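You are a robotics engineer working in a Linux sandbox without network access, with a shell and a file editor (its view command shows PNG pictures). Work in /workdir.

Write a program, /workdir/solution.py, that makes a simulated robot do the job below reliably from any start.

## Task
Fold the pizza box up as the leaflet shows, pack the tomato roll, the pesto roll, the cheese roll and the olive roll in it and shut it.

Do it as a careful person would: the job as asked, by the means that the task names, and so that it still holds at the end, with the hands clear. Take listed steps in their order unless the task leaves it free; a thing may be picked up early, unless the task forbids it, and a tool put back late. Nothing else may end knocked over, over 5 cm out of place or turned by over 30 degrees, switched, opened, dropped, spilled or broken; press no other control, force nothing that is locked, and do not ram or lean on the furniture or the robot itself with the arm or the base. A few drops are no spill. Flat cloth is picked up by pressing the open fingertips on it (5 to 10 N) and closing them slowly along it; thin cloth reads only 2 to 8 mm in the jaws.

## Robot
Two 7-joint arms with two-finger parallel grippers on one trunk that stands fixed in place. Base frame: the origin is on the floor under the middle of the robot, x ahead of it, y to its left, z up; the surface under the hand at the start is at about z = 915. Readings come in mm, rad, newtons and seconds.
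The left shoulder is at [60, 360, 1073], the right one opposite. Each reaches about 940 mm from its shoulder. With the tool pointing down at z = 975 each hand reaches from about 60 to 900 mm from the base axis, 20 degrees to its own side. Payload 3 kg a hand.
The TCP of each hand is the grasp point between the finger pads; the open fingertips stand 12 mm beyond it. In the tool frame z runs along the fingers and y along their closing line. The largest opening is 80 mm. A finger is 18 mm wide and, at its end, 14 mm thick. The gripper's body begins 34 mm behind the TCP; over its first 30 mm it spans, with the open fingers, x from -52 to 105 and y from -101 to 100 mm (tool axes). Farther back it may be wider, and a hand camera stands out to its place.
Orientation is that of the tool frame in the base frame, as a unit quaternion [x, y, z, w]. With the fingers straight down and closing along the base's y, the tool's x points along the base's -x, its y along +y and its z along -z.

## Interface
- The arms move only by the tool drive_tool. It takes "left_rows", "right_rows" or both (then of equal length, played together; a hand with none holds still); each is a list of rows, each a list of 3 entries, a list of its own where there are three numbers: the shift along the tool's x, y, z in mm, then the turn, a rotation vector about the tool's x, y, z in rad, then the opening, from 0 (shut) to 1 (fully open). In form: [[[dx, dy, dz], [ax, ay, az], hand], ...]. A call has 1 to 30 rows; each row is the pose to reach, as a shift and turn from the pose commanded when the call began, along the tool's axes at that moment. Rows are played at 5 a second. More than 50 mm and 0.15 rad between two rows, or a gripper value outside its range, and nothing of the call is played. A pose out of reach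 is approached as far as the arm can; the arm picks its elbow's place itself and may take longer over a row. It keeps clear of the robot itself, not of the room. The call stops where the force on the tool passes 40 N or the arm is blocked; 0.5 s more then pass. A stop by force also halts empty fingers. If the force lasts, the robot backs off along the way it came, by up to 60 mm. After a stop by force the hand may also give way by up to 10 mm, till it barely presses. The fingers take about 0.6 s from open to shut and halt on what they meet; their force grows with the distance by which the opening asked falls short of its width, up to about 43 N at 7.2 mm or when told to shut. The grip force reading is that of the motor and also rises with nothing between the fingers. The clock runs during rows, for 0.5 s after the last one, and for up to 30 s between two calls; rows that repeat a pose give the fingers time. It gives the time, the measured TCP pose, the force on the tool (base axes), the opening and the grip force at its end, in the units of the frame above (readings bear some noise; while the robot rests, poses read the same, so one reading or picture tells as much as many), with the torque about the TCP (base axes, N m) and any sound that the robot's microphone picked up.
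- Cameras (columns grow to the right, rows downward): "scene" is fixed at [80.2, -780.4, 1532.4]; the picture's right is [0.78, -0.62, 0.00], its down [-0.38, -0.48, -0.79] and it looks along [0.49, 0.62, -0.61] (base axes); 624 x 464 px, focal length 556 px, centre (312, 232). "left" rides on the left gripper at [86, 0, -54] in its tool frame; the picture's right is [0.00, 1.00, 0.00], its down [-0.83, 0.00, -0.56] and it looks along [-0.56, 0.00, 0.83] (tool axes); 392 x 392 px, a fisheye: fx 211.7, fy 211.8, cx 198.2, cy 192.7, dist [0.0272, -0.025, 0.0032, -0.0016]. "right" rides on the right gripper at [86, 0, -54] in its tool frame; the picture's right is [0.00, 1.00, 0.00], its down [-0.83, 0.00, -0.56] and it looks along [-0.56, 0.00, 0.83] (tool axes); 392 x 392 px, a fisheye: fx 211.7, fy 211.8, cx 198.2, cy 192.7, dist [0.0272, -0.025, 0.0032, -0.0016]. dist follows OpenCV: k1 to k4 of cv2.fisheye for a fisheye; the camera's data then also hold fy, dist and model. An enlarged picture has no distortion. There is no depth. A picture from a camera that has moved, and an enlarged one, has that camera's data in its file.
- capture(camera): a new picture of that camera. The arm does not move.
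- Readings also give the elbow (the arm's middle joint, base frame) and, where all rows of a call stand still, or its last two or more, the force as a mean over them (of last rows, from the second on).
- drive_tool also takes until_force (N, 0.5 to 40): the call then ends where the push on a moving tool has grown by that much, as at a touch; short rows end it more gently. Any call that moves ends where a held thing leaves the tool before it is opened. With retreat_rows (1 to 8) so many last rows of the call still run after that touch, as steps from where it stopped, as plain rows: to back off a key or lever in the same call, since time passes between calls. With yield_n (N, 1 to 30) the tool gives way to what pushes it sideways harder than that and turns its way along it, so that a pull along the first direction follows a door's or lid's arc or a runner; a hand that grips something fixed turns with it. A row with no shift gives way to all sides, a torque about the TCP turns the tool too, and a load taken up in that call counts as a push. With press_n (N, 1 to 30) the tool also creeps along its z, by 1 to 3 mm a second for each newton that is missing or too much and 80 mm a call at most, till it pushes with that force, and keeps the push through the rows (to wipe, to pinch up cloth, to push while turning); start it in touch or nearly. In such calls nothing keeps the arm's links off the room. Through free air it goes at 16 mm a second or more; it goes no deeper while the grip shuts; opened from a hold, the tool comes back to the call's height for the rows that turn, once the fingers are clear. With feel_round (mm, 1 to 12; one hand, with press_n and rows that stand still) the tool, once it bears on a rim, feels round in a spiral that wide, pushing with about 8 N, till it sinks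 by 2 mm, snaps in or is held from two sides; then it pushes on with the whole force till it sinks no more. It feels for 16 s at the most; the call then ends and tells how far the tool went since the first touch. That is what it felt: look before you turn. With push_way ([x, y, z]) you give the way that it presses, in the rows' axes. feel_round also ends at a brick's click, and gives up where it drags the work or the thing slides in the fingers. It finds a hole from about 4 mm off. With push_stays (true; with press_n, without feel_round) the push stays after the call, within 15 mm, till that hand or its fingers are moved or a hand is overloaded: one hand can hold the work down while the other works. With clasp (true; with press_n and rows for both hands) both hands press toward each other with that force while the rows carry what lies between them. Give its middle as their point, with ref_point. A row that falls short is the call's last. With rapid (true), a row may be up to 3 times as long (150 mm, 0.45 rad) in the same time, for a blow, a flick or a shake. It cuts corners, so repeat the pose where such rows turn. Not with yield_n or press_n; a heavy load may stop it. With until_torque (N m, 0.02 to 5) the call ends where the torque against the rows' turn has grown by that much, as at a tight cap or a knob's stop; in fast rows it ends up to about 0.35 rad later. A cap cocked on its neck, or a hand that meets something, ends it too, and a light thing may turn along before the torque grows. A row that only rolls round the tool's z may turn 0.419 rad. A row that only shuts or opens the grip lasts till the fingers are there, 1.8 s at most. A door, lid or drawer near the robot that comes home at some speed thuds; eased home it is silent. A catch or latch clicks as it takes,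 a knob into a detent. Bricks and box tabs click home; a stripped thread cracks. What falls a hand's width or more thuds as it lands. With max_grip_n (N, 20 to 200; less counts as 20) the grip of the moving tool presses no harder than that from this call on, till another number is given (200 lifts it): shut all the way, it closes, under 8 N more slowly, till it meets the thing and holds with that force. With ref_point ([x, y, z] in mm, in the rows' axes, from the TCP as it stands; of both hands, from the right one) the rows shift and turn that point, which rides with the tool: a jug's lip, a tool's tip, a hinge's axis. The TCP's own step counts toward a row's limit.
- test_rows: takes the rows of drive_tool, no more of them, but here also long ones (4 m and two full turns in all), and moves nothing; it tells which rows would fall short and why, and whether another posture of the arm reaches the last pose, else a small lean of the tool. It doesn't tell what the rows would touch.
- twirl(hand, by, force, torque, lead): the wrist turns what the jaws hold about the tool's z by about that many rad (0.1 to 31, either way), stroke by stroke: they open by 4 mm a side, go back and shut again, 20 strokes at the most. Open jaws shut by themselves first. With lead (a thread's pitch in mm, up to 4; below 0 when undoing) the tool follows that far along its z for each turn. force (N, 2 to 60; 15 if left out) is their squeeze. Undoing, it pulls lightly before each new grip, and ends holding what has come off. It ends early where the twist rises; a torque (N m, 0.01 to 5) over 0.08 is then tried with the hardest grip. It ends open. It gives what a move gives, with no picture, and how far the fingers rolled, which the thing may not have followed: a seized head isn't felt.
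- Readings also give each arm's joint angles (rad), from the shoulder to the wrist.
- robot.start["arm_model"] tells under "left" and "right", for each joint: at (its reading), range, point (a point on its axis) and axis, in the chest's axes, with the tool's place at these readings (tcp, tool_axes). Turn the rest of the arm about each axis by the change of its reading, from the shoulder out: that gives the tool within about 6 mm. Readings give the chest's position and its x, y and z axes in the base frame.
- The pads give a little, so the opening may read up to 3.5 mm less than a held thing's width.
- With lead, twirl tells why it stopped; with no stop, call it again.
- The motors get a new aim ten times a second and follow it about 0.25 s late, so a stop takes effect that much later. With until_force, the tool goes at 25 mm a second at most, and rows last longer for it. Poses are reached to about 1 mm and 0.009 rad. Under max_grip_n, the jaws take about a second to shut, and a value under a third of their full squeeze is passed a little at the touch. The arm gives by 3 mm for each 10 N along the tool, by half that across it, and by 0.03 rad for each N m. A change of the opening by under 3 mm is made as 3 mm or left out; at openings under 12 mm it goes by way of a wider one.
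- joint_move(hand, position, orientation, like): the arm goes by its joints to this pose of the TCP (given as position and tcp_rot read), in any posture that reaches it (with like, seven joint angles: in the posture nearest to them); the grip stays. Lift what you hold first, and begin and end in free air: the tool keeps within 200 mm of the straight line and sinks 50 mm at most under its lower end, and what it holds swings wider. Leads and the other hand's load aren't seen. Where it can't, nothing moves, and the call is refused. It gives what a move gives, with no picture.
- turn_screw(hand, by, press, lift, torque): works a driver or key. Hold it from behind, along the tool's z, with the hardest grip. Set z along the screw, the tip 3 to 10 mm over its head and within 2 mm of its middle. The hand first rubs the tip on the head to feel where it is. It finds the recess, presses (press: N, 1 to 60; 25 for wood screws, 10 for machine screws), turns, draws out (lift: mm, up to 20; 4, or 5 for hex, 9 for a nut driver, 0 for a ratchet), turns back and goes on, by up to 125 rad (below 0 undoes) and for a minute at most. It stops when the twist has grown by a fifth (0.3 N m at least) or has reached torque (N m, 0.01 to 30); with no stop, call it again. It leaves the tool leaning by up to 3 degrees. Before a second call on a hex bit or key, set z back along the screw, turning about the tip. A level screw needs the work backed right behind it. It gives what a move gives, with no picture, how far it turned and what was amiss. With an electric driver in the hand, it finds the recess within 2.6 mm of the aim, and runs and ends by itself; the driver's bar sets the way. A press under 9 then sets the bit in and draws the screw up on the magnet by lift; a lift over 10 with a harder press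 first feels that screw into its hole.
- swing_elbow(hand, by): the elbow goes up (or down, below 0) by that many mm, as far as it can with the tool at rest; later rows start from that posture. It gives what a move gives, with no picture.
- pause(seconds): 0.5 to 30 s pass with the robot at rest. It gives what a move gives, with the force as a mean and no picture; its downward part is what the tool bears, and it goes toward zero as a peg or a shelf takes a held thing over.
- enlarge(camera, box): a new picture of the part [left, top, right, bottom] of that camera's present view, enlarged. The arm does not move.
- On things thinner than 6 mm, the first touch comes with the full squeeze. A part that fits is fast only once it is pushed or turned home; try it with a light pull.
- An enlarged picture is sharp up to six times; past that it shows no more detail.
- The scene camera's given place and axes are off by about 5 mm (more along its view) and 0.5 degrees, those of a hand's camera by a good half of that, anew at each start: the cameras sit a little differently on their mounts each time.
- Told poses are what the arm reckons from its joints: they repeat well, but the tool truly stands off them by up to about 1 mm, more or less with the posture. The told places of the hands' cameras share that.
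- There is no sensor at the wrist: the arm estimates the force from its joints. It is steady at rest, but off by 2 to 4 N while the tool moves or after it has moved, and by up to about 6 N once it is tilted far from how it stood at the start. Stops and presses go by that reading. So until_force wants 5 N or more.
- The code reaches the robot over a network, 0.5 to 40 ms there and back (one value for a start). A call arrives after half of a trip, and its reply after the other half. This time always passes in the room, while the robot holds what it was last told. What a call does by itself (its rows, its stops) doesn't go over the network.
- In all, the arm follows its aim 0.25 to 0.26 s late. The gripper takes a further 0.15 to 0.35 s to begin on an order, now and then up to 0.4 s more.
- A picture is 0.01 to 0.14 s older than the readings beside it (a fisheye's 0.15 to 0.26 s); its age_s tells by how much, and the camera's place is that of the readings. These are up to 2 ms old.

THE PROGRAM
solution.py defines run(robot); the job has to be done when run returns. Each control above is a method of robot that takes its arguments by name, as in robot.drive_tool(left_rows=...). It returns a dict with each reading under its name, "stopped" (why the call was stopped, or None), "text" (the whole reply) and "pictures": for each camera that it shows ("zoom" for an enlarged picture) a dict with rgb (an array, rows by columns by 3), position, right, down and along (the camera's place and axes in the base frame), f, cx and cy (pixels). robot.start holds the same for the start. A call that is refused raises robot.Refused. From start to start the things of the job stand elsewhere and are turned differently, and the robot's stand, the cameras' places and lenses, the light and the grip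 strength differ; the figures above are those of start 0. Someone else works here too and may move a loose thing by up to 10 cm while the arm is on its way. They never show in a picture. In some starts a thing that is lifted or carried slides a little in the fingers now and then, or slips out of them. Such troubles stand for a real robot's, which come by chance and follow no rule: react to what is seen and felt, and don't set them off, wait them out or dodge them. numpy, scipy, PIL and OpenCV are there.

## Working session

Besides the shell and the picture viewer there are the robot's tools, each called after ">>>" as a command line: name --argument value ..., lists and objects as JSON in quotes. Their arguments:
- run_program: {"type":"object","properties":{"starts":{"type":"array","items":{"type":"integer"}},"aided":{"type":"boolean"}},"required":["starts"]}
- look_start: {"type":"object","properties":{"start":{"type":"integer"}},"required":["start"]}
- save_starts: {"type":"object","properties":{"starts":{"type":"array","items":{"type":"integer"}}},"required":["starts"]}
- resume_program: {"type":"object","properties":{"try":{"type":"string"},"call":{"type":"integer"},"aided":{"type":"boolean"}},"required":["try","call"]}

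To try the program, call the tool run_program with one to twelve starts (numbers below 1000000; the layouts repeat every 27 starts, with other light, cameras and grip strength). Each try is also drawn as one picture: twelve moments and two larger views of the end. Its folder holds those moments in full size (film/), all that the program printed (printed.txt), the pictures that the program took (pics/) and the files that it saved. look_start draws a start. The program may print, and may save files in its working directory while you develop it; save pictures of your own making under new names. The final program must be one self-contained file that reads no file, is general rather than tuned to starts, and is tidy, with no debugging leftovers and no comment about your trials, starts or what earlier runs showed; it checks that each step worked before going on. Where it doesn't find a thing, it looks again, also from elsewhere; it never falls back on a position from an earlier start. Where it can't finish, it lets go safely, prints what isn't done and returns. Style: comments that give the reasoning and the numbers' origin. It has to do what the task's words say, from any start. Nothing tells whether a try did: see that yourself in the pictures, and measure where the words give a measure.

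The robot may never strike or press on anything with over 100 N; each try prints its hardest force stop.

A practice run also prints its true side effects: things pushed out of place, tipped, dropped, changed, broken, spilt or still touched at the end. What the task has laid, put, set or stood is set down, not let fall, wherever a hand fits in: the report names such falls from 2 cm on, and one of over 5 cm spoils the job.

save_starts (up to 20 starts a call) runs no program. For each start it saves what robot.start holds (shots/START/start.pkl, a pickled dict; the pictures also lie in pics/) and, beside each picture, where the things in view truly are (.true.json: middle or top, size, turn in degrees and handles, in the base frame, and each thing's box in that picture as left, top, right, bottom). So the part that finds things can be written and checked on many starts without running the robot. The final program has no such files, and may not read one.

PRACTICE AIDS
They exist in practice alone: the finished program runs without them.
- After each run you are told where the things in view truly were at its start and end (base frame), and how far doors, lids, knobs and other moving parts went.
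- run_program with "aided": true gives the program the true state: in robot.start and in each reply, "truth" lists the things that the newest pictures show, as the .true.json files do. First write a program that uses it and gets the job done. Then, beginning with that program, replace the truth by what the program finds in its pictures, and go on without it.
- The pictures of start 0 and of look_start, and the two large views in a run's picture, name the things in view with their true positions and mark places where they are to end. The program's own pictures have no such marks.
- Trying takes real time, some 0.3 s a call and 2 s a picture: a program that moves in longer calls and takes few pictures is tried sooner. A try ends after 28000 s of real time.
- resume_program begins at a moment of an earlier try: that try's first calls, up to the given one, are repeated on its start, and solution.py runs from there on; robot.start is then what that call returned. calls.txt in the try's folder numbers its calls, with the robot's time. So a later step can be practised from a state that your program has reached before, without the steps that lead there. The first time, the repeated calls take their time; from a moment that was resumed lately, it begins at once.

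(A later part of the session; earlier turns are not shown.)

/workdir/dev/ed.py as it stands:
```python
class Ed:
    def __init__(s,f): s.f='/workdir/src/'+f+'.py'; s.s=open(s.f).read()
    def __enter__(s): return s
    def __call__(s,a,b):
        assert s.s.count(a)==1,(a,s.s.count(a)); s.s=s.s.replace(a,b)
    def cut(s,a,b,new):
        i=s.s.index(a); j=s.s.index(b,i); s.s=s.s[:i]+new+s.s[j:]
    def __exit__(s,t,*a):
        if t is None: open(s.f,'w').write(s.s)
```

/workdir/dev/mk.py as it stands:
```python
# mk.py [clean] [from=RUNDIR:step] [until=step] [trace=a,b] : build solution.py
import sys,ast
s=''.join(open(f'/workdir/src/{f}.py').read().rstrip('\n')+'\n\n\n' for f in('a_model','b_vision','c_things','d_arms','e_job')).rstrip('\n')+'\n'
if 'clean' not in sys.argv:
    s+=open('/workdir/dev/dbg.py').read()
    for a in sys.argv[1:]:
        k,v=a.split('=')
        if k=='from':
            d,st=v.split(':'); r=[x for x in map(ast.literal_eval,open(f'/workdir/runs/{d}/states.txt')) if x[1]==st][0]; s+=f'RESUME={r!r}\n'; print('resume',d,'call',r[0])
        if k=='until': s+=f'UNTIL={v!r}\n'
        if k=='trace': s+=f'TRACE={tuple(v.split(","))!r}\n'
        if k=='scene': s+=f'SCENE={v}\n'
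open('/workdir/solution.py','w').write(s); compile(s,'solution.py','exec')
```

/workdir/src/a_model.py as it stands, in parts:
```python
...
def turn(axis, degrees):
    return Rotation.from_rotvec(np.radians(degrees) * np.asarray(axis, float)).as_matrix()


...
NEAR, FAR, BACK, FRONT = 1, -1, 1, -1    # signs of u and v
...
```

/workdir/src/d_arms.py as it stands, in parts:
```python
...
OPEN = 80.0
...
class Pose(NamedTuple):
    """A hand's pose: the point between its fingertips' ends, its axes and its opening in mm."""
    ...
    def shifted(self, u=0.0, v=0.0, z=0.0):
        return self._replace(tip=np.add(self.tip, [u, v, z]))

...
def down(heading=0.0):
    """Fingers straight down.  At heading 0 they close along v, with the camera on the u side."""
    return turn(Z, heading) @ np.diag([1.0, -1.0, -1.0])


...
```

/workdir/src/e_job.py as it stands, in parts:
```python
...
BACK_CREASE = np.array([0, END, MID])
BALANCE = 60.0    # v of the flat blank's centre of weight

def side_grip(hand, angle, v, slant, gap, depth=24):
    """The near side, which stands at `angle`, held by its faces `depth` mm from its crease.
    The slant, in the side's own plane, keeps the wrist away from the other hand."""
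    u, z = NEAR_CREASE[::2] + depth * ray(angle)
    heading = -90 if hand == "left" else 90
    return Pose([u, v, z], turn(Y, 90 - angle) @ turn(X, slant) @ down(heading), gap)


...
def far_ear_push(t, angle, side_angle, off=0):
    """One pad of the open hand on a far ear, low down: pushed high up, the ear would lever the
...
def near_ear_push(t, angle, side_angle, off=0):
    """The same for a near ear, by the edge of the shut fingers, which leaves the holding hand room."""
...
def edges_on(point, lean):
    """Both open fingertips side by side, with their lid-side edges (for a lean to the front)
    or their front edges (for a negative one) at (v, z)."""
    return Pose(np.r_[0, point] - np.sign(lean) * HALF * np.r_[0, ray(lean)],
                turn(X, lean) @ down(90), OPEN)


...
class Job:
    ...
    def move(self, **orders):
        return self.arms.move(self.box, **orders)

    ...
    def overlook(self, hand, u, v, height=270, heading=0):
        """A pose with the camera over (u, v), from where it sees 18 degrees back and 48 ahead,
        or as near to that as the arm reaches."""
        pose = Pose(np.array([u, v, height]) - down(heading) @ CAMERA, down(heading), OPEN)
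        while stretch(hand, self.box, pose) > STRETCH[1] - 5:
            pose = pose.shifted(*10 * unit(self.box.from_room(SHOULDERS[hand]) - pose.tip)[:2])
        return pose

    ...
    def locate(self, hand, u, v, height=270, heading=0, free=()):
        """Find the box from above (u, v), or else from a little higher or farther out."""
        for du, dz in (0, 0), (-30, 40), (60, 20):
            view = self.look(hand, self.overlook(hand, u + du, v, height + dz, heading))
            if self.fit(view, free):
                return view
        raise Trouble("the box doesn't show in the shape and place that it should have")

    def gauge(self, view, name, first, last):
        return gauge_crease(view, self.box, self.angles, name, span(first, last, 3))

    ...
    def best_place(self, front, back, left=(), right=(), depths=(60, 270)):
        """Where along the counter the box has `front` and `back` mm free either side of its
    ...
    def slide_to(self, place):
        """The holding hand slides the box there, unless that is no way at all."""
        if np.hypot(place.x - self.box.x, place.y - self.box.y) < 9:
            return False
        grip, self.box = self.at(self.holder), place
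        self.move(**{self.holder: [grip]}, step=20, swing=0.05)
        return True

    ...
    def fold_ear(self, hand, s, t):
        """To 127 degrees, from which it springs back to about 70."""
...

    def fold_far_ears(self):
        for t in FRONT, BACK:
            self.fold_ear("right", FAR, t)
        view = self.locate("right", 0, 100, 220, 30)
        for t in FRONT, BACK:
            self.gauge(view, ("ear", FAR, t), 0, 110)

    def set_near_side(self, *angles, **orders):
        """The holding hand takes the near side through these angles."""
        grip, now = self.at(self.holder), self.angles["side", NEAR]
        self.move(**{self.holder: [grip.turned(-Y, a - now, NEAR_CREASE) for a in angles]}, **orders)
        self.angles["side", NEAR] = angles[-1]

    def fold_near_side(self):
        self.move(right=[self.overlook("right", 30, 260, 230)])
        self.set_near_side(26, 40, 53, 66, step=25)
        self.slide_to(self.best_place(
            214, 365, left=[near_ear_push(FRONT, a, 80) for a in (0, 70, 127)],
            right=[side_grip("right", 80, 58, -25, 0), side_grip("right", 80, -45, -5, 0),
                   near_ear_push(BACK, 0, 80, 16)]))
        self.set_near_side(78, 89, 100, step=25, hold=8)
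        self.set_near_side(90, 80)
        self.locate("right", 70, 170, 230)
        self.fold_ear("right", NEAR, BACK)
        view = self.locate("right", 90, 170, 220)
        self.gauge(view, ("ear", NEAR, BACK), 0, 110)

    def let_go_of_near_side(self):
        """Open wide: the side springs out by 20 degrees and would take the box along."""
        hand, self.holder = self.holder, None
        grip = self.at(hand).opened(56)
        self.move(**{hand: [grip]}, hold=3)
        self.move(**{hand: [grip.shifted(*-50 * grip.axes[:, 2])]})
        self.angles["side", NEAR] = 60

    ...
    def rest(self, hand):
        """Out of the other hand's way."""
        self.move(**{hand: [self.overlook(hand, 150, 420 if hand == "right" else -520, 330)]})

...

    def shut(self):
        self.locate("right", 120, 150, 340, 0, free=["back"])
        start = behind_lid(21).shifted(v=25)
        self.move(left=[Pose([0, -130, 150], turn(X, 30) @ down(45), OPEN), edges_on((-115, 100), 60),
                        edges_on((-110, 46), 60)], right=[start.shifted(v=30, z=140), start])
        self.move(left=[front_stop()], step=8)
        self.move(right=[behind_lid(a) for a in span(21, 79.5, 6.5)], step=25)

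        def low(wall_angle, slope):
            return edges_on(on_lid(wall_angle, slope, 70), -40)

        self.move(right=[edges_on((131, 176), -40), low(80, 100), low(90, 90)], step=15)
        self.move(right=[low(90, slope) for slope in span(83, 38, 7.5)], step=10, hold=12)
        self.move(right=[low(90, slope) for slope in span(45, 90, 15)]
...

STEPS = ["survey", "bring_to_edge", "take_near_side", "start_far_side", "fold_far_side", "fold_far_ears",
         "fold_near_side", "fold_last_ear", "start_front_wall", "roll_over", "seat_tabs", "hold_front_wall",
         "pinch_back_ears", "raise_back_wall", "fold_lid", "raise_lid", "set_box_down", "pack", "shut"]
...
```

```bash
cd /workdir && python3 - <<'E'
exec(open('/workdir/dev/ed.py').read())
with Ed('e_job') as e:
    e.cut('''    def fold_near_side(self):''','''    def let_go_of_near_side''','''    def fold_near_side(self):
        self.move(right=[self.overlook("right", 30, 260, 230)])
        self.set_near_side(26, 40, 53, 66, 78, 89, 100, step=25, hold=8)
        self.set_near_side(85, 70, HOLD_ANGLE)

    def fold_near_back_ear(self):
        self.move(right=[self.overlook("right", 30, 260, 230)])
        self.set_near_side(68, 80, step=25)
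        self.slide_to(self.best_place(
            214, 365, left=[near_ear_push(FRONT, a, 80) for a in (0, 70, 127)],
            right=[side_grip("right", 80, 58, -25, 0), side_grip("right", 80, -45, -5, 0),
                   near_ear_push(BACK, 0, 80, 16)]))
        self.locate("right", 70, 170, 230)
        self.fold_ear("right", NEAR, BACK)
        view = self.locate("right", 90, 170, 220)
        self.gauge(view, ("ear", NEAR, BACK), 0, 110)

''')
    e('''"fold_far_side", "fold_far_ears",
         "fold_near_side", "fold_last_ear",''','''"fold_far_side", "fold_near_side", "fold_far_ears",
         "fold_near_back_ear", "fold_last_ear",''')
    e('''BALANCE = 60.0 ''','''HOLD_ANGLE = 55
BALANCE = 60.0 ''')
    e('''    def fold_far_ears(self):
''','''    def fold_far_ears(self):
        self.locate("right", 0, 130, 220, 30)
''')
E
(python3 dev/dry2.py 0 1 6 7 > /tmp/a.txt &  python3 dev/dry2.py 8 4 12 13 > /tmp/b.txt; wait); cat /tmp/a.txt /tmp/b.txt | cut -c1-130
```

```text
start 0 (628.0, -220.0, 174.0) 435
   slide [ 512. -218.  180.] depth 76
   fold_ear 938 gap 29 L8R8 r: lim 0.93 j4 low 46 
   fold_ear 939 gap 0 L8R8 r: lim 0.78 j4 low 46 
   fold_ear 939 gap 32 L8R5 r: lim 0.78 j4 low 60 
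   fold_ear 941 gap 27 L8R5 r: lim 0.78 j4 low 56 
   slide [ 525. -218.  180.] depth 90
   slide [ 525. -216.  180.] depth 90
   slide [ 525. -156.  180.] depth 90
   pinch_back_ear 1086 gap 21 L6R5 r: lim 0.85 j4 low 56 
   pinch_back_ear 1087 gap 18 L6R5 r: lim 0.88 j4 low 56 
   pinch_back_ear 1089 gap 21 L6R5 r: lim 0.88 j4 low 56 
   pinch_back_ear 1090 gap 35 L6R5 r: lim 0.85 j4 low 56 
   slide [ 525. -156.  180.] depth 90
   slide [ 525. -156.  180.] depth 90
   slide [ 525. -156.  180.] depth 90
   slide [ 525. -159.  180.] depth 90
   shut 1246 gap 32 L6R8 r: lim 0.84 j4 low 310 
   t 493
start 1 (725.0, -241.0, -167.0) 585
   start_far_side 912 gap 107 L8R5 l: ERR 23 lim 0.00 j6 low 67 
   slide [ 662. -213.  180.] depth 76
   slide_to 820 gap 153 L4R2 l: ERR 52 lim 0.00 j6 low 67 
   set_near_side 956 gap 153 L4R2 l: ERR 56 lim 0.00 j6 low 48 
   fold_ear 938 gap 28 L8R8 r: lim 0.60 j4 low 46 
   fold_ear 939 gap -0 L8R8 r: lim 0.77 j7 low 46 
   fold_ear 939 gap 33 L8R5 r: lim 0.77 j7 low 60 
   fold_ear 941 gap 28 L8R5 r: lim 0.78 j7 low 56 
   slide [ 675. -213.  180.] depth 90
   slide [ 675. -197.  180.] depth 90
   slide [645. -98. 180.] depth 60
   pinch_back_ear 1086 gap 27 L6R5 r: lim 1.14 j4 low 56 
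   pinch_back_ear 1087 gap 25 L6R5 r: lim 1.11 j4 low 56 
   pinch_back_ear 1089 gap 27 L6R5 r: lim 1.14 j4 low 56 
   slide [645. -98. 180.] depth 60
   fold_on_lid 1128 gap 113 L6R5 l: lim 1.22 j4 low 51 r: ERR 4 lim 0.01 j4 low 149 
   slide [675. -98. 180.] depth 90
   slide [675. -98. 180.] depth 90
   slide [665. -63. 180.] depth 80
   shut 1246 gap -2 L6R8 r: lim 1.16 j4 low 310 
   t 495
start 6 (534.0, -223.0, 176.0) 285
   slide [ 362. -205.  180.] depth 76
   fold_ear 938 gap 1 L5R5 r: lim 0.49 j4 low 46 
   fold_ear 939 gap -37 L5R5 r: lim 0.35 j4 low 46 
   fold_ear 939 gap 0 L5R5 r: lim 0.35 j4 low 60 
   fold_ear 941 gap -40 L5R5 r: lim 0.35 j4 low 56 
   fold_ear 938 gap -2 L5R5 r: lim 0.36 j4 low 46 
   slide [ 525. -205.  180.] depth 240
   slide [ 495. -205.  180.] depth 210
   slide [395. -90. 180.] depth 110
   pinch_back_ear 1086 gap 34 L6R5 r: lim 0.46 j4 low 56 
   pinch_back_ear 1087 gap 31 L6R5 r: lim 0.51 j4 low 56 
   pinch_back_ear 1089 gap 34 L6R5 r: lim 0.51 j4 low 56 
   slide [395. -90. 180.] depth 110
   slide [525. -90. 180.] depth 240
   slide [375. -90. 180.] depth 90
   slide [375. -93. 180.] depth 90
   shut 1246 gap 32 L6R8 r: lim 0.51 j4 low 310 
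   t 502
start 7 (715.0, -87.0, 150.0) 535
   slide [612. -95. 180.] depth 76
   fold_ear 938 gap 11 L5R5 r: lim 0.49 j4 low 46 
   fold_ear 939 gap -17 L5R5 r: lim 0.71 j4 low 46 
   fold_ear 939 gap 22 L8R5 r: lim 0.97 j7 low 60 
   fold_ear 941 gap -15 L5R5 r: lim 0.98 j7 low 56 
   fold_ear 938 gap 24 L5R5 r: lim 1.04 j4 low 46 
   slide [625. -95. 180.] depth 90
   fold_ear 938 gap 7 L7R8 r: lim 0.44 j4 low 65 
   fold_ear 939 gap 32 L7R8 r: lim 0.46 j4 low 57 
   fold_ear 939 gap 32 L6R5 r: lim 0.81 j4 low 63 
   slide [625. -94. 180.] depth 90
   slide [595. -41. 180.] depth 60
   pinch_back_ear 1086 gap 35 L6R5 r: lim 1.21 j4 low 56 
   pinch_back_ear 1087 gap 32 L6R5 r: lim 1.24 j2 low 56 
   pinch_back_ear 1089 gap 35 L6R5 r: lim 1.25 j2 low 56 
   slide [595. -41. 180.] depth 60
   slide [625. -41. 180.] depth 90
   slide [625. -41. 180.] depth 90
   slide [625. -44. 180.] depth 90
   shut 1246 gap 31 L6R8 r: lim 1.09 j4 low 310 
   t 494
start 8 (728.0, -338.0, -165.0) 585
   slide [ 662. -334.  180.] depth 76
   fold_ear 938 gap 28 L8R8 r: lim 0.86 j4 low 46 
   fold_ear 939 gap -0 L8R8 r: lim 0.59 j7 low 46 
   fold_ear 939 gap 35 L8R5 r: lim 0.59 j7 low 60 
   fold_ear 941 gap 32 L8R5 r: lim 0.60 j7 low 56 
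   slide [ 655. -312.  180.] depth 70
   slide [ 645. -240.  180.] depth 60
   slide [ 645. -243.  180.] depth 60
   pinch_back_ear 1086 gap 15 L6R5 r: lim 1.22 j2 low 56 
   pinch_back_ear 1087 gap 13 L6R5 r: lim 1.21 j4 low 56 
   pinch_back_ear 1089 gap 15 L6R5 r: lim 1.22 j2 low 56 
   pinch_back_ear 1090 gap 29 L6R5 r: lim 1.17 j4 low 56 
   slide [ 645. -243.  180.] depth 60
   slide [ 675. -243.  180.] depth 90
   slide [ 675. -243.  180.] depth 90
   slide [ 645. -208.  180.] depth 60
   t 507
start 4 (625.0, -111.0, -178.0) 435
   slide [ 512. -110.  180.] depth 76
   fold_ear 938 gap 1 L5R5 r: lim 1.02 j4 low 46 
   fold_ear 939 gap -32 L5R5 r: lim 0.95 j4 low 46 
   fold_ear 939 gap 11 L5R5 r: lim 0.95 j4 low 60 
   fold_ear 941 gap -32 L5R5 r: lim 0.95 j4 low 56 
   fold_ear 938 gap 8 L5R5 r: lim 0.90 j4 low 46 
   slide [ 525. -110.  180.] depth 90
   fold_ear 938 gap 17 L7R8 r: lim 0.13 j4 low 65 
   slide [ 525. -109.  180.] depth 90
   slide [525. -41. 180.] depth 90
   pinch_back_ear 1087 gap 33 L6R5 r: lim 1.01 j4 low 56 
   slide [525. -41. 180.] depth 90
   slide [525. -41. 180.] depth 90
   slide [525. -41. 180.] depth 90
   slide [525. -44. 180.] depth 90
   shut 1246 gap 31 L6R8 r: lim 0.80 j4 low 310 
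   t 493
start 12 (674.0, -289.0, 157.0) 535
   slide [ 612. -289.  180.] depth 76
   fold_ear 938 gap 28 L8R8 r: lim 1.07 j4 low 46 
   fold_ear 939 gap -0 L8R8 r: lim 0.68 j7 low 46 
   fold_ear 939 gap 33 L8R5 r: lim 0.68 j7 low 60 
   fold_ear 941 gap 30 L8R5 r: lim 0.69 j7 low 56 
   slide [ 625. -289.  180.] depth 90
   slide [ 615. -265.  180.] depth 80
   slide [ 625. -197.  180.] depth 90
   pinch_back_ear 1086 gap 18 L6R5 r: lim 1.24 j4 low 56 
   pinch_back_ear 1087 gap 15 L6R5 r: lim 1.26 j2 low 56 
   pinch_back_ear 1089 gap 17 L6R5 r: lim 1.26 j4 low 56 
   pinch_back_ear 1090 gap 32 L6R5 r: lim 1.24 j4 low 56 
   slide [ 625. -197.  180.] depth 90
   slide [ 625. -197.  180.] depth 90
   slide [ 625. -197.  180.] depth 90
   slide [ 595. -155.  180.] depth 60
   shut 1246 gap 31 L6R8 r: lim 1.04 j4 low 310 
   t 500
start 13 (720.0, -223.0, 165.0) 585
   start_far_side 912 gap 107 L8R5 l: ERR 35 lim 0.00 j6 low 79 
   slide [ 662. -219.  180.] depth 76
   set_near_side 956 gap 183 L4R2 l: ERR 35 lim 0.00 j6 low 48 
   fold_ear 938 gap 29 L8R8 r: lim 0.63 j4 low 46 
   fold_ear 939 gap 0 L8R8 r: lim 0.76 j7 low 46 
   fold_ear 939 gap 32 L8R5 r: lim 0.76 j7 low 60 
   fold_ear 941 gap 28 L8R5 r: lim 0.77 j7 low 56 
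   slide [ 675. -219.  180.] depth 90
   slide [ 675. -196.  180.] depth 90
   slide [ 645. -112.  180.] depth 60
   pinch_back_ear 1086 gap 26 L6R5 r: lim 1.15 j4 low 56 
   pinch_back_ear 1087 gap 23 L6R5 r: lim 1.13 j4 low 56 
   pinch_back_ear 1089 gap 26 L6R5 r: lim 1.15 j4 low 56 
   slide [ 645. -112.  180.] depth 60
   fold_on_lid 1128 gap 112 L6R5 l: lim 1.25 j4 low 51 r: ERR 1 lim 0.01 j4 low 149 
   slide [ 675. -112.  180.] depth 90
   slide [ 675. -112.  180.] depth 90
   slide [645. -85. 180.] depth 60
   shut 1246 gap 31 L6R8 r: lim 1.18 j4 low 310 
   t 495
```

```bash
cd /workdir && python3 - <<'E'
exec(open('/workdir/dev/ed.py').read())
with Ed('e_job') as e:
    e("HOLD_ANGLE = 55","HOLD_ANGLE = 42")
    e('''        self.set_near_side(26, 40, 53, 66, 78, 89, 100, step=25, hold=8)
        self.set_near_side(85, 70, HOLD_ANGLE)
''','''        self.set_near_side(26, 40, 53, 66, 78, step=25)
        self.set_near_side(66, 54, HOLD_ANGLE)
        self.slide_to(self.best_place(
            214, 365, left=[near_ear_push(FRONT, a, 80) for a in (0, 70, 127)],
            right=[side_grip("right", 80, 58, -25, 0), side_grip("right", 80, -45, -5, 0),
                   near_ear_push(BACK, 0, 80, 16), far_ear_push(FRONT, 0, 84, 16)]))
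''')
    e('''        self.set_near_side(68, 80, step=25)
        self.slide_to(self.best_place(
            214, 365, left=[near_ear_push(FRONT, a, 80) for a in (0, 70, 127)],
            right=[side_grip("right", 80, 58, -25, 0), side_grip("right", 80, -45, -5, 0),
                   near_ear_push(BACK, 0, 80, 16)]))
''','''        self.set_near_side(54, 66, 78, 89, 100, step=25, hold=8)
        self.set_near_side(90, 80)
''')
    e("slant = np.clip((-60 - self.box.y) / 6, 0, 28)","slant = 26")
E
(python3 dev/dry2.py 0 1 6 7 > /tmp/a.txt &  python3 dev/dry2.py 8 4 12 13 > /tmp/b.txt; wait); cat /tmp/a.txt /tmp/b.txt | grep -vE "pinch|shut|slide \[|  t " | cut -c1-130
```

```text
start 0 (628.0, -220.0, 174.0) 435
   fold_ear 939 gap 27 L8R8 r: lim 0.83 j7 low 46 
start 1 (725.0, -241.0, -167.0) 585
   slide_to 820 gap 154 L4R2 l: ERR 29 lim 0.00 j6 low 70 
   set_near_side 956 gap 154 L4R2 l: ERR 33 lim 0.00 j6 low 66 
   fold_ear 939 gap 27 L8R8 r: lim 0.70 j4 low 46 
   fold_on_lid 1129 gap 113 L6R5 l: lim 1.22 j4 low 51 r: ERR 4 lim 0.01 j4 low 149 
start 6 (534.0, -223.0, 176.0) 285
   slide_to 820 gap 89 L7R2 l: lim 0.60 j4 low -23 
   fold_ear 939 gap 7 L5R5 r: lim 0.85 j4 low 46 
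   fold_ear 939 gap 35 L5R5 r: lim 0.85 j4 low 60 
   fold_ear 941 gap 7 L5R5 r: lim 0.85 j4 low 56 
   set_near_side 956 gap 205 L7R2 l: lim 0.57 j6 low -11 
start 7 (715.0, -87.0, 150.0) 535
   take_near_side 892 gap 241 L7R5 l: ERR 118 lim 0.00 j6 low 197 
   take_near_side 900 gap 265 L8R5 l: ERR 95 lim 0.00 j6 low 197 
   grasp 19 gap 265 L8R5 l: ERR 95 lim 0.00 j6 low 197 
   start_far_side 911 gap 106 L8R5 l: ERR 120 lim 0.00 j6 low 103 
   start_far_side 912 gap 111 L8R5 l: ERR 120 lim 0.03 j6 low 103 
   fold_far_side 925 gap -13 L8R5 r: lim 0.75 j4 low 50 
   fold_far_side 925 gap -13 L8R5 r: lim 0.94 j7 low 68 
   fold_far_side 927 gap -1 L8R5 r: lim 0.79 j4 low 78 
   set_near_side 956 gap 252 L8R5 l: ERR 122 lim 0.03 j6 low 66 
   set_near_side 956 gap 262 L7R5 l: ERR 33 lim 0.06 j6 low 67 
   slide_to 820 gap 280 L8R8 l: ERR 22 lim 0.00 j6 low 57 
   fold_ear 939 gap 25 L8R8 r: lim 0.65 j4 low 46 
start 8 (728.0, -338.0, -165.0) 585
   fold_ear 939 gap 27 L8R8 r: lim 0.63 j7 low 46 
start 4 (625.0, -111.0, -178.0) 435
   fold_ear 939 gap 23 L5R5 r: lim 0.99 j4 low 46 
   fold_ear 941 gap 22 L5R5 r: lim 1.00 j4 low 56 
   set_near_side 956 gap 167 L5R5 l: ERR 107 lim 0.01 j6 low 61 
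   set_near_side 956 gap 164 L5R5 l: ERR 81 lim 0.00 j5 low 63 
   look_at_front 997 gap 95 L5R5 l: ERR 286 lim 0.00 j5 low 108 
   look_at_front 997 gap 75 L5R5 l: ERR 286 lim 0.00 j5 low 108 
   fold_ear 938 gap 75 L5R5 l: ERR 275 lim 0.00 j5 low 108 
start 12 (674.0, -289.0, 157.0) 535
   fold_ear 939 gap 27 L8R8 r: lim 0.67 j7 low 46 
start 13 (720.0, -223.0, 165.0) 585
   start_far_side 912 gap 106 L8R5 l: ERR 21 lim 0.00 j6 low 69 
   set_near_side 956 gap 143 L4R2 l: ERR 21 lim 0.00 j6 low 66 
   fold_ear 939 gap 27 L8R8 r: lim 0.72 j4 low 46 
   fold_on_lid 1129 gap 112 L6R5 l: lim 1.25 j4 low 51 r: ERR 1 lim 0.01 j4 low 149 
```

```bash
cd /workdir && python3 - <<'E'
exec(open('/workdir/dev/ed.py').read())
with Ed('e_job') as e:
    e("slant = 26","slant = np.clip((-60 - self.box.y) / 6, 0, 28)")
E
(W=1 python3 dev/dry2.py 6 7 3 5 > /tmp/a.txt &  W=1 python3 dev/dry2.py 4 9 10 11 > /tmp/b.txt; wait); cat /tmp/a.txt /tmp/b.txt | grep -vE "pinch|shut|slide \[|  t " | sed -E 's/ +/ /g' | cut -c1-200
```

```text
start 6 (534.0, -223.0, 176.0) 285
 slide_to 820 gap 91 L7R2 l: lim 0.60 j4 low -23 L[226. -63. 108.] R[445. 78. 158.] qL [-1. 0.3 0. -2.2 2.2 2.8 -2.1] qR [-0.3 -0.6 -0. -2.6 -0. 2. 0.5]
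 fold_ear 939 gap 10 L5R5 r: lim 0.85 j4 low 46 L[ 195. -117. 244.] R[ 86. -44. 277.] qL [-1. 0.3 0. -2.2 2.2 2.8 -2.1] qR [ 0.3 0.2 0. -2.2 -0. 2.4 -2. ]
 fold_ear 941 gap 9 L5R5 r: lim 0.85 j4 low 56 L[ 195. -117. 244.] R[ 71. -123. 317.] qL [-1. 0.3 0. -2.2 2.2 2.8 -2.1] qR [ 0.4 0.1 -0. -2.1 -0. 2.1 -1.3]
 set_near_side 956 gap 206 L7R2 l: lim 0.54 j6 low -11 L[ 42. -63. 172.] R[-56. 182. 233.] qL [-0.8 0.3 -0. -2.1 -0.7 2.5 0.5] qR [-0.1 -0.1 -0.1 -2.1 -0. 2. 0.6]
start 7 (715.0, -87.0, 150.0) 535
 fold_ear 938 gap 5 L5R5 r: lim 0.40 j4 low 46 L[ 186. -101. 251.] R[ 97. -67. 288.] qL [-0.8 0.2 0.1 -2.2 1.7 2.7 -1.4] qR [ 0.5 0.9 0. -1.1 0.1 1.8 -0.3]
 fold_ear 939 gap -11 L5R5 r: lim 0.65 j4 low 46 L[ 186. -101. 251.] R[ 94. -26. 268.] qL [-0.8 0.2 0.1 -2.2 1.7 2.7 -1.4] qR [ 0.4 0.6 0. -1.6 -0. 2.2 -1.9]
 fold_ear 939 gap 22 L5R5 r: lim 0.95 j7 low 60 L[ 186. -101. 251.] R[ 94. -26. 268.] qL [-0.8 0.2 0.1 -2.2 1.7 2.7 -1.4] qR [ 0.4 0.6 0. -1.6 -0. 2.2 -1.9]
 fold_ear 941 gap -10 L5R5 r: lim 0.96 j7 low 56 L[ 186. -101. 251.] R[110. -68. 341.] qL [-0.8 0.2 0.1 -2.2 1.7 2.7 -1.4] qR [ 0.5 0.5 -0. -1.4 -0. 1.9 -1.2]
 fold_ear 938 gap 7 L7R8 r: lim 0.44 j4 low 65 L[129. -5. 160.] R[133. 48. 103.] qL [-0.7 0.3 0. -2.1 0.1 2.6 0. ] qR [ 0.3 -0.1 0. -2.6 -0.1 2.7 1.2]
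 fold_ear 939 gap 32 L7R8 r: lim 0.46 j4 low 57 L[127. -83. 220.] R[144. 45. 249.] qL [-0.7 0.3 0. -2.1 0.1 2.6 0. ] qR [ 0.3 0.2 0. -2.2 0.2 2.4 -0.8]
 fold_ear 939 gap 32 L6R5 r: lim 0.81 j4 low 63 L[127. -83. 220.] R[144. 45. 249.] qL [-0.7 0.3 0. -2.1 0.1 2.6 0. ] qR [ 0.3 0.2 0. -2.2 0.2 2.4 -0.8]
start 3 (621.0, -218.0, -170.0) 385
 fold_ear 939 gap 6 L5R5 r: lim 0.83 j7 low 46 L[ 192. -120. 245.] R[ 86. -47. 277.] qL [-1. 0.3 0.1 -2.2 2.2 2.8 -2. ] qR [ 0.3 0.2 0. -2.2 -0. 2.4 -2. ]
 fold_ear 939 gap 34 L5R5 r: lim 0.83 j7 low 60 L[ 192. -120. 245.] R[ 86. -47. 277.] qL [-1. 0.3 0.1 -2.2 2.2 2.8 -2. ] qR [ 0.3 0.2 0. -2.2 -0. 2.4 -2. ]
 fold_ear 941 gap 6 L5R5 r: lim 0.83 j4 low 56 L[ 192. -120. 245.] R[ 70. -124. 317.] qL [-1. 0.3 0.1 -2.2 2.2 2.8 -2. ] qR [ 0.4 0.1 -0. -2.1 -0. 2.1 -1.3]
start 5 (701.0, -186.0, 176.0) 535
 fold_ear 939 gap 28 L8R8 r: lim 0.82 j7 low 46 L[116. -98. 133.] R[ 53. -82. 234.] qL [-1.7 0.7 1. -2.3 0.1 3.5 -0.3] qR [ 0.3 0.5 0. -1.8 -0. 2.2 -2. ]
start 4 (625.0, -111.0, -178.0) 435
 fold_ear 938 gap 27 L5R5 r: lim 1.07 j4 low 46 L[185. -98. 252.] R[ 82. -66. 315.] qL [-0.9 0.1 0. -2.4 1.7 2.6 -1.6] qR [ 0.6 0.5 0. -1.7 0.1 2. -0.2]
 fold_ear 939 gap -2 L5R5 r: lim 0.99 j4 low 46 L[185. -98. 252.] R[ 88. -22. 275.] qL [-0.9 0.1 0. -2.4 1.7 2.6 -1.6] qR [ 0.5 0.3 0. -2. -0. 2.3 -1.9]
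 fold_ear 939 gap 27 L5R5 r: lim 0.99 j4 low 60 L[185. -98. 252.] R[ 88. -22. 275.] qL [-0.9 0.1 0. -2.4 1.7 2.6 -1.6] qR [ 0.5 0.3 0. -2. -0. 2.3 -1.9]
 fold_ear 941 gap -3 L5R5 r: lim 1.00 j4 low 56 L[185. -98. 252.] R[ 74. -107. 318.] qL [-0.9 0.1 0. -2.4 1.7 2.6 -1.6] qR [ 0.6 0.2 -0. -1.9 -0. 2.1 -1.2]
 fold_ear 938 gap 17 L7R8 r: lim 0.13 j4 low 65 L[129. -15. 163.] R[133. 48. 103.] qL [-0.8 0.1 0. -2.4 0.1 2.7 -0.1] qR [ 0.3 -0.4 0. -2.9 -0.1 2.7 1.2]
start 9 (701.0, -257.0, 153.0) 535
 fold_ear 939 gap 26 L8R8 r: lim 0.72 j7 low 46 L[ 113. -108. 130.] R[ 48. -93. 234.] qL [-1.5 0.7 0.6 -2.1 -0.2 3.5 0. ] qR [ 0.2 0.4 0. -1.9 -0. 2.3 -2.1]
start 10 (630.0, -208.0, 163.0) 485
 fold_ear 939 gap 27 L8R8 r: lim 0.82 j7 low 46 L[ 114. -103. 131.] R[ 53. -83. 234.] qL [-1.8 0.6 0.9 -2.3 -0.2 3.6 -0.1] qR [ 0.3 0.3 0. -2. -0. 2.3 -2. ]
start 11 (604.0, -180.0, -166.0) 385
 fold_ear 939 gap 6 L5R5 r: lim 0.88 j4 low 46 L[ 190. -105. 249.] R[ 87. -26. 277.] qL [-0.9 0.1 0. -2.4 2.1 2.7 -1.9] qR [ 0.5 0.2 0. -2.2 -0. 2.4 -1.9]
 fold_ear 939 gap 35 L5R5 r: lim 0.88 j4 low 60 L[ 190. -105. 249.] R[ 87. -26. 277.] qL [-0.9 0.1 0. -2.4 2.1 2.7 -1.9] qR [ 0.5 0.2 0. -2.2 -0. 2.4 -1.9]
 fold_ear 941 gap 6 L5R5 r: lim 0.89 j4 low 56 L[ 190. -105. 249.] R[ 74. -109. 318.] qL [-0.9 0.1 0. -2.4 2.1 2.7 -1.9] qR [ 0.6 0.1 -0. -2. -0. 2.1 -1.2]
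```

```bash
cd /workdir && cp bak/src_051/e_job.py src/e_job.py && python3 - <<'E'
exec(open('/workdir/dev/ed.py').read())
with Ed('e_job') as e:
    e('''        self.move(left=[Pose([0, -130, 150], turn(X, 30) @ down(45), OPEN), edges_on((-115, 100), 60),
                        edges_on((-110, 46), 60)], right=[start.shifted(v=30, z=140), start])
''','''        self.move(right=[start.shifted(v=30, z=140), start])
        self.move(left=[Pose([0, -130, 150], turn(X, 30) @ down(45), OPEN), edges_on((-115, 100), 60),
                        edges_on((-110, 46), 60)])
''')
    e('''    def shut(self):
        self.locate("right", 120, 150, 340, 0, free=["back"])
''','''    def shut(self):
        self.rest("left")
        self.locate("right", 120, 150, 340, 0, free=["back"])
''')
E
python3 dev/mk.py
```

```text
(no output)
```

>>> run_program --starts '[1,6,7,8]' --aided true

```text
start 1: the program ran to its end; ended at 102 s after 64 calls; force stops 0; side effects: pizza box right side is still touched; picture: runs/052_start1/film.png
truly, at the start (base frame, mm): pizza box middle [725.0, -241.0, 916.0], turned -167.0 degrees; tomato roll middle [766.0, 122.0, 929.0], turned -95.0 degrees; pizza box inside top [725.0, -242.0, 918.0], turned -167.0 degrees; pesto roll middle [774.0, 206.0, 929.0], turned -25.0 degrees; cheese roll middle [682.0, 130.0, 929.0], turned 45.0 degrees; olive roll middle [690.0, 213.0, 929.0], turned 115.0 degrees; pizza box right front ear middle [591.0, -152.0, 916.0], turned to -0.0 degrees (shut 90.0, open 0.0); pizza box right side middle [617.0, -266.0, 916.0], turned to 0.0 degrees (shut 90.0, open 0.0); small baking tin middle [728.0, 168.0, 920.0], turned -95.0 degrees; pizza box front wall middle [699.0, -128.0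, 916.0], turned to -0.0 degrees (shut 90.0, open 0.0); pizza box wall top middle [692.0, -101.0, 916.0], turned to -0.0 degrees (shut 90.0, open 0.0); pizza box inner wall middle [686.0, -75.0, 916.0], turned to 0.0 degrees (shut 90.0, open 0.0); pizza box right back ear middle [644.0, -378.0, 916.0], turned to 0.0 degrees (shut 90.0, open 0.0); toaster browning dial middle [877.0, 110.0, 953.0], turned to 100.0 degrees (shut 0.0, open 250.0); pizza box left front ear middle [806.0, -101.0, 916.0], turned to -0.0 degrees (shut 90.0, open 0.0); pizza box back wall middle [751.0, -353.0, 916.0], turned to -0.0 degrees (shut 90.0, open 0.0)
truly, at the end (base frame, mm): pizza box middle [666.0, -238.0, 917.0], turned -178.0 degrees; tomato roll middle [766.0, 122.0, 929.0], turned -95.0 degrees; pizza box inside top [666.0, -240.0, 918.0], turned -178.0 degrees; pesto roll middle [774.0, 206.0, 929.0], turned -25.0 degrees; cheese roll middle [682.0, 130.0, 929.0], turned 45.0 degrees; olive roll middle [690.0, 213.0, 929.0], turned 115.0 degrees; pizza box right front ear middle [552.0, -125.0, 922.0], turned to 0.2 degrees (shut 90.0, open 0.0); pizza box right side middle [556.0, -242.0, 922.0], turned to 11.0 degrees (shut 90.0, open 0.0); pizza box front wall middle [662.0, -123.0, 917.0], turned to 0.2 degrees (shut 90.0, open 0.0); pizza box wall top middle [661.0, -95.0, 917.0], turned to 0.0 degrees (shut 90.0, open 0.0); pizza box inner wall middle [661.0, -68.0, 917.0], turned to 0.0 degrees (shut 90.0, open 0.0); pizza box left back ear middle [780.0, -350.0, 921.0], turned to -0.2 degrees (shut 90.0, open 0.0); pizza box back wall middle [670.0, -354.0, 917.0], turned to -0.2 degrees (shut 90.0, open 0.0); pizza box right back ear middle [560.0, -357.0,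 922.0], turned to 0.2 degrees (shut 90.0, open 0.0); dishwasher heat dry button middle [598.0, -317.0, 803.0], slid to -0.0 (shut 0.0, open 2.0); pizza box left lid wing middle [773.0, -465.0, 920.0], turned to 11.8 degrees (shut 90.0, open 0.0)
truly, parts that move: pizza box right front ear turns from 90 (shut) to 0 (open) degrees: -0 at the start, -0 to 0.2 on the way, 0.2 at the end; pizza box right side turns from 90 (shut) to 0 (open) degrees: 0 at the start, -0.2 to 11.2 on the way, 11 at the end; pizza box front wall turns from 90 (shut) to 0 (open) degrees: -0 at the start, -0 to 0.2 on the way, 0.2 at the end; pizza box wall top turns from 90 (shut) to 0 (open) degrees: -0 at the start, -0 to -0 on the way, 0 at the end; pizza box inner wall turns from 90 (shut) to 0 (open) degrees: 0 at the start, 0 to 0 on the way, 0 at the end; pizza box right back ear turns from 90 (shut) to 0 (open) degrees: 0 at the start, 0 to 0.2 on the way, 0.2 at the end; toaster browning dial turns from 0 (shut) to 250 (open) degrees: 100 at the start, 100 to 100 on the way, 100 at the end; pizza box left front ear turns from 90 (shut) to 0 (open) degrees: -0 at the start, -0 to 0.1 on the way, 0 at the end
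FAILED fold_far_side Trouble('a pose was out of reach')

start 6: the program ran to its end; ended at 286 s after 168 calls; force stops 0; side effects: pizza box front is still touched; pizza box inner is still touched; picture: runs/052_start6/film.png
truly, at the start (base frame, mm): pizza box middle [534.0, -223.0, 916.0], turned 176.0 degrees; tomato roll middle [368.0, 130.0, 929.0], turned -180.0 degrees; pizza box inside top [534.0, -224.0, 918.0], turned 176.0 degrees; pesto roll middle [452.0, 131.0, 929.0], turned -110.0 degrees; cheese roll middle [368.0, 214.0, 929.0], turned -40.0 degrees; olive roll middle [452.0, 215.0, 929.0], turned 30.0 degrees; toaster lever middle [686.0, 90.0, 1041.0], slid to -0.0 (shut 0.0, open 76.0); pizza box front wall middle [542.0, -107.0, 916.0], turned to -0.0 degrees (shut 90.0, open 0.0); pizza box left front ear middle [653.0, -114.0, 916.0], turned to -0.0 degrees (shut 90.0, open 0.0); pizza box wall top middle [544.0, -80.0, 916.0], turned to -0.0 degrees (shut 90.0, open 0.0); pizza box left side middle [644.0, -231.0, 916.0], turned to 0.0 degrees (shut 90.0, open 0.0); pizza box inner wall middle [547.0, -53.0, 916.0], turned to 0.0 degrees (shut 90.0, open 0.0); kitchen scale tare button middle [576.0, 227.0, 934.0], slid to -0.0 (shut 0.0, open 2.0); toaster cancel button middle [580.0, 120.0, 953.0], slid to -0.0 (shut 0.0, open 2.0); kitchen scale middle [660.0, 285.0, 924.0], turned -88.0 degrees; toaster middle [717.0, 90.0, 1010.0], turned -90.0 degrees
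truly, at the end (base frame, mm): pizza box middle [383.0, -217.0, 917.0], turned -179.0 degrees; tomato roll middle [368.0, 130.0, 929.0], turned -180.0 degrees; pizza box inside top [383.0, -218.0, 919.0], turned -179.0 degrees; pesto roll middle [452.0, 131.0, 929.0], turned -110.0 degrees; cheese roll middle [368.0, 214.0, 929.0], turned -40.0 degrees; olive roll middle [452.0, 215.0, 929.0], turned 30.0 degrees; pizza box right front ear middle [323.0, -130.0, 942.0], turned to 89.6 degrees (shut 90.0, open 0.0); pizza box inner wall middle [381.0, -132.0, 943.0], turned to 98.5 degrees (shut 90.0, open 0.0); pizza box front wall middle [381.0, -125.0, 942.0], turned to 89.6 degrees (shut 90.0, open 0.0); pizza box wall top middle [381.0, -129.0, 966.0], turned to 82.0 degrees (shut 90.0, open 0.0); pizza box right back ear middle [324.0, -317.0, 941.0], turned to 67.7 degrees (shut 90.0, open 0.0); pizza box back wall middle [386.0, -333.0, 917.0], turned to 0.0 degrees (shut 90.0, open 0.0); pizza box right side middle [296.0, -219.0, 942.0], turned to 88.8 degrees (shut 90.0, open 0.0); pizza box right lid wing middle [288.0, -449.0, 917.0], turned to 0.1 degrees (shut 90.0, open 0.0); pizza box lid middle [389.0, -443.0, 917.0], turned to 0.2 degrees (shut 90.0, open 0.0); pizza box left back ear middle [447.0, -313.0, 941.0], turned to 70.4 degrees (shut 90.0, open 0.0)
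truly, parts that move: toaster lever slides from 0 (shut) to 76 (open) mm: -0 at the start, -0 to -0 on the way, -0 at the end; pizza box front wall turns from 90 (shut) to 0 (open) degrees: -0 at the start, -0 to 90.6 on the way, 89.6 at the end; pizza box left front ear turns from 90 (shut) to 0 (open) degrees: -0 at the start, -4.2 to 125.4 on the way, 89.6 at the end; pizza box wall top turns from 90 (shut) to 0 (open) degrees: -0 at the start, -0 to 97.8 on the way, 82 at the end; pizza box left side turns from 90 (shut) to 0 (open) degrees: 0 at the start, 0 to 137.5 on the way, 88.8 at the end; pizza box inner wall turns from 90 (shut) to 0 (open) degrees: 0 at the start, 0 to 108.7 on the way, 98.5 at the end; kitchen scale tare button slides from 0 (shut) to 2 (open) mm: -0 at the start, -0 to -0 on the way, -0 at the end; toaster cancel button slides from 0 (shut) to 2 (open) mm: -0 at the start, -0 to -0 on the way, -0 at the end
FAILED pinch_back_ears Trouble('a pose was out of reach')

start 7: the program ran to its end; ended at 462 s after 255 calls; force stops 1, the hardest at 40 N; side effects: pizza roll is still touched; picture: runs/052_start7/film.png
truly, at the start (base frame, mm): pizza box middle [715.0, -87.0, 916.0], turned 150.0 degrees; tomato roll middle [666.0, 263.0, 929.0], turned 92.0 degrees; pizza box inside top [714.0, -88.0, 918.0], turned 150.0 degrees; pesto roll middle [670.0, 179.0, 929.0], turned 162.0 degrees; cheese roll middle [750.0, 267.0, 929.0], turned -128.0 degrees; olive roll middle [754.0, 183.0, 929.0], turned -58.0 degrees; pizza box right back ear middle [562.0, -132.0, 916.0], turned to 0.0 degrees (shut 90.0, open 0.0); pizza box right lid wing middle [514.0, -237.0, 916.0], turned to 0.0 degrees (shut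 90.0, open 0.0); pizza box back wall middle [658.0, -187.0, 916.0], turned to -0.0 degrees (shut 90.0, open 0.0); pizza box right side middle [618.0, -32.0, 916.0], turned to 0.0 degrees (shut 90.0, open 0.0); pizza box lid middle [603.0, -284.0, 916.0], turned to 0.0 degrees (shut 90.0, open 0.0); pizza box lid flap middle [551.0, -376.0, 916.0], turned to 0.0 degrees (shut 90.0, open 0.0); pizza box left back ear middle [754.0, -241.0, 916.0], turned to 0.0 degrees (shut 90.0, open 0.0); pizza box left lid wing middle [689.0, -336.0, 916.0], turned to 0.0 degrees (shut 90.0, open 0.0); pizza box right front ear middle [676.0, 70.0, 916.0], turned to -0.0 degrees (shut 90.0, open 0.0); small baking tin middle [710.0, 223.0, 920.0], turned 92.0 degrees
truly, at the end (base frame, mm): pizza box middle [624.0, -68.0, 916.0], turned -180.0 degrees; tomato roll middle [666.0, 263.0, 929.0], turned 92.0 degrees; pizza box inside top [624.0, -69.0, 918.0], turned -180.0 degrees; pesto roll middle [687.0, 203.0, 928.0], turned 160.0 degrees; cheese roll middle [750.0, 267.0, 929.0], turned -128.0 degrees; olive roll middle [754.0, 183.0, 929.0], turned -58.0 degrees; small baking tin middle [710.0, 223.0, 920.0], turned 92.0 degrees; toaster browning dial middle [827.0, 210.0, 953.0], turned to 100.0 degrees (shut 0.0, open 250.0); cracker box flap middle [708.0, -560.0, 1125.0], turned to -0.0 degrees (shut 0.0, open 190.0); kitchen scale tare button middle [826.0, 377.0, 934.0], slid to -0.0 (shut 0.0, open 2.0); pizza box lid flap middle [626.0, -340.0, 1063.0], turned to 56.1 degrees (shut 90.0, open 0.0); pizza box wall top middle [624.0, 21.0, 965.0], turned to 80.6 degrees (shut 90.0, open 0.0); cracker box middle [708.0, -565.0, 1020.0], turned -180.0 degrees; pizza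 box inner wall middle [624.0, 17.0, 942.0], turned to 98.4 degrees (shut 90.0, open 0.0); toaster lever middle [936.0, 240.0, 1041.0], slid to -0.0 (shut 0.0, open 76.0); pizza box right lid wing middle [544.0, -262.0, 1011.0], turned to 90.7 degrees (shut 90.0, open 0.0)
truly, parts that move: pizza box right back ear turns from 90 (shut) to 0 (open) degrees: 0 at the start, 0 to 152.3 on the way, 87.3 at the end; pizza box right lid wing turns from 90 (shut) to 0 (open) degrees: 0 at the start, 0 to 157.4 on the way, 90.7 at the end; pizza box back wall turns from 90 (shut) to 0 (open) degrees: -0 at the start, -6.8 to 11.3 on the way, 0.9 at the end; pizza box right side turns from 90 (shut) to 0 (open) degrees: 0 at the start, 0 to 98.5 on the way, 88.7 at the end; pizza box lid turns from 90 (shut) to 0 (open) degrees: 0 at the start, -3.5 to 11.3 on the way, -0.3 at the end; pizza box lid flap turns from 90 (shut) to 0 (open) degrees: 0 at the start, 0 to 100.7 on the way, 56.1 at the end; pizza box left back ear turns from 90 (shut) to 0 (open) degrees: 0 at the start, -0.7 to 151.6 on the way, 84.4 at the end; pizza box left lid wing turns from 90 (shut) to 0 (open) degrees: 0 at the start, 0 to 153.8 on the way, 88.6 at the end
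FAILED pack Trouble('stopped in row 4 (left hand): the force on the tool passed its limit at 40 N (the readings are from after the stop); the commanded pose is no

start 8: the program ran to its end; ended at 6 s after 9 calls; force stops 0; side effects: none; picture: runs/052_start8/film.png
truly, at the start (base frame, mm): pizza box middle [728.0, -338.0, 916.0], turned -165.0 degrees; tomato roll middle [745.0, -30.0, 929.0], turned -95.0 degrees; pizza box inside top [729.0, -340.0, 918.0], turned -165.0 degrees; pesto roll middle [752.0, 54.0, 929.0], turned -25.0 degrees; cheese roll middle [661.0, -23.0, 929.0], turned 45.0 degrees; olive roll middle [668.0, 61.0, 929.0], turned 115.0 degrees; pizza box right side middle [621.0, -367.0, 916.0], turned to 0.0 degrees (shut 90.0, open 0.0); pizza box right front ear middle [591.0, -253.0, 916.0], turned to -0.0 degrees (shut 90.0, open 0.0); small baking tin middle [706.0, 16.0, 920.0], turned -95.0 degrees; pizza box right back ear middle [652.0, -478.0, 916.0], turned to 0.0 degrees (shut 90.0, open 0.0); pizza box front wall middle [698.0, -226.0, 916.0], turned to -0.0 degrees (shut 90.0, open 0.0); pizza box wall top middle [691.0, -200.0, 916.0], turned to -0.0 degrees (shut 90.0, open 0.0); pizza box inner wall middle [684.0, -174.0, 916.0], turned to 0.0 degrees (shut 90.0, open 0.0); pizza box back wall middle [758.0, -450.0, 916.0], turned to -0.0 degrees (shut 90.0, open 0.0); toaster browning dial middle [877.0, 10.0, 953.0], turned to 100.0 degrees (shut 0.0, open 250.0); pizza box right lid wing middle [691.0, -586.0, 916.0], turned to 0.0 degrees (shut 90.0, open 0.0)
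truly, at the end (base frame, mm): pizza box middle [728.0, -338.0, 916.0], turned -165.0 degrees; tomato roll middle [745.0, -30.0, 929.0], turned -95.0 degrees; pizza box inside top [729.0, -340.0, 918.0], turned -165.0 degrees; pesto roll middle [752.0, 54.0, 929.0], turned -25.0 degrees; cheese roll middle [661.0, -23.0, 929.0], turned 45.0 degrees; olive roll middle [668.0, 61.0, 929.0], turned 115.0 degrees; pizza box right side middle [621.0, -367.0, 916.0], turned to 0.0 degrees (shut 90.0, open 0.0); pizza box back wall middle [758.0, -450.0, 916.0], turned to -0.0 degrees (shut 90.0, open 0.0); pizza box right back ear middle [652.0, -478.0, 916.0], turned to 0.0 degrees (shut 90.0, open 0.0); pizza box front wall middle [698.0, -226.0, 916.0], turned to -0.0 degrees (shut 90.0, open 0.0); pizza box left side middle [835.0, -309.0, 916.0], turned to 0.0 degrees (shut 90.0, open 0.0); pizza box right front ear middle [591.0, -253.0, 916.0], turned to -0.0 degrees (shut 90.0, open 0.0); pizza box left back ear middle [865.0, -420.0, 916.0], turned to 0.0 degrees (shut 90.0, open 0.0); small baking tin middle [706.0, 16.0, 920.0], turned -95.0 degrees; pizza box wall top middle [691.0, -200.0, 916.0], turned to -0.0 degrees (shut 90.0, open 0.0); pizza box lid middle [787.0, -556.0, 916.0], turned to 0.0 degrees (shut 90.0, open 0.0)
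truly, parts that move: pizza box right side turns from 90 (shut) to 0 (open) degrees: 0 at the start, 0 to 0 on the way, 0 at the end; pizza box right front ear turns from 90 (shut) to 0 (open) degrees: -0 at the start, -0 to -0 on the way, -0 at the end; pizza box right back ear turns from 90 (shut) to 0 (open) degrees: 0 at the start, 0 to 0 on the way, 0 at the end; pizza box front wall turns from 90 (shut) to 0 (open) degrees: -0 at the start, -0 to -0 on the way, -0 at the end; pizza box wall top turns from 90 (shut) to 0 (open) degrees: -0 at the start, -0 to -0 on the way, -0 at the end; pizza box inner wall turns from 90 (shut) to 0 (open) degrees: 0 at the start, 0 to 0 on the way, 0 at the end; pizza box back wall turns from 90 (shut) to 0 (open) degrees: -0 at the start, -0 to -0 on the way, -0 at the end; toaster browning dial turns from 0 (shut) to 250 (open) degrees: 100 at the start, 100 to 100 on the way, 100 at the end
FAILED survey Trouble("the box doesn't show in the shape and place that it should have")
```

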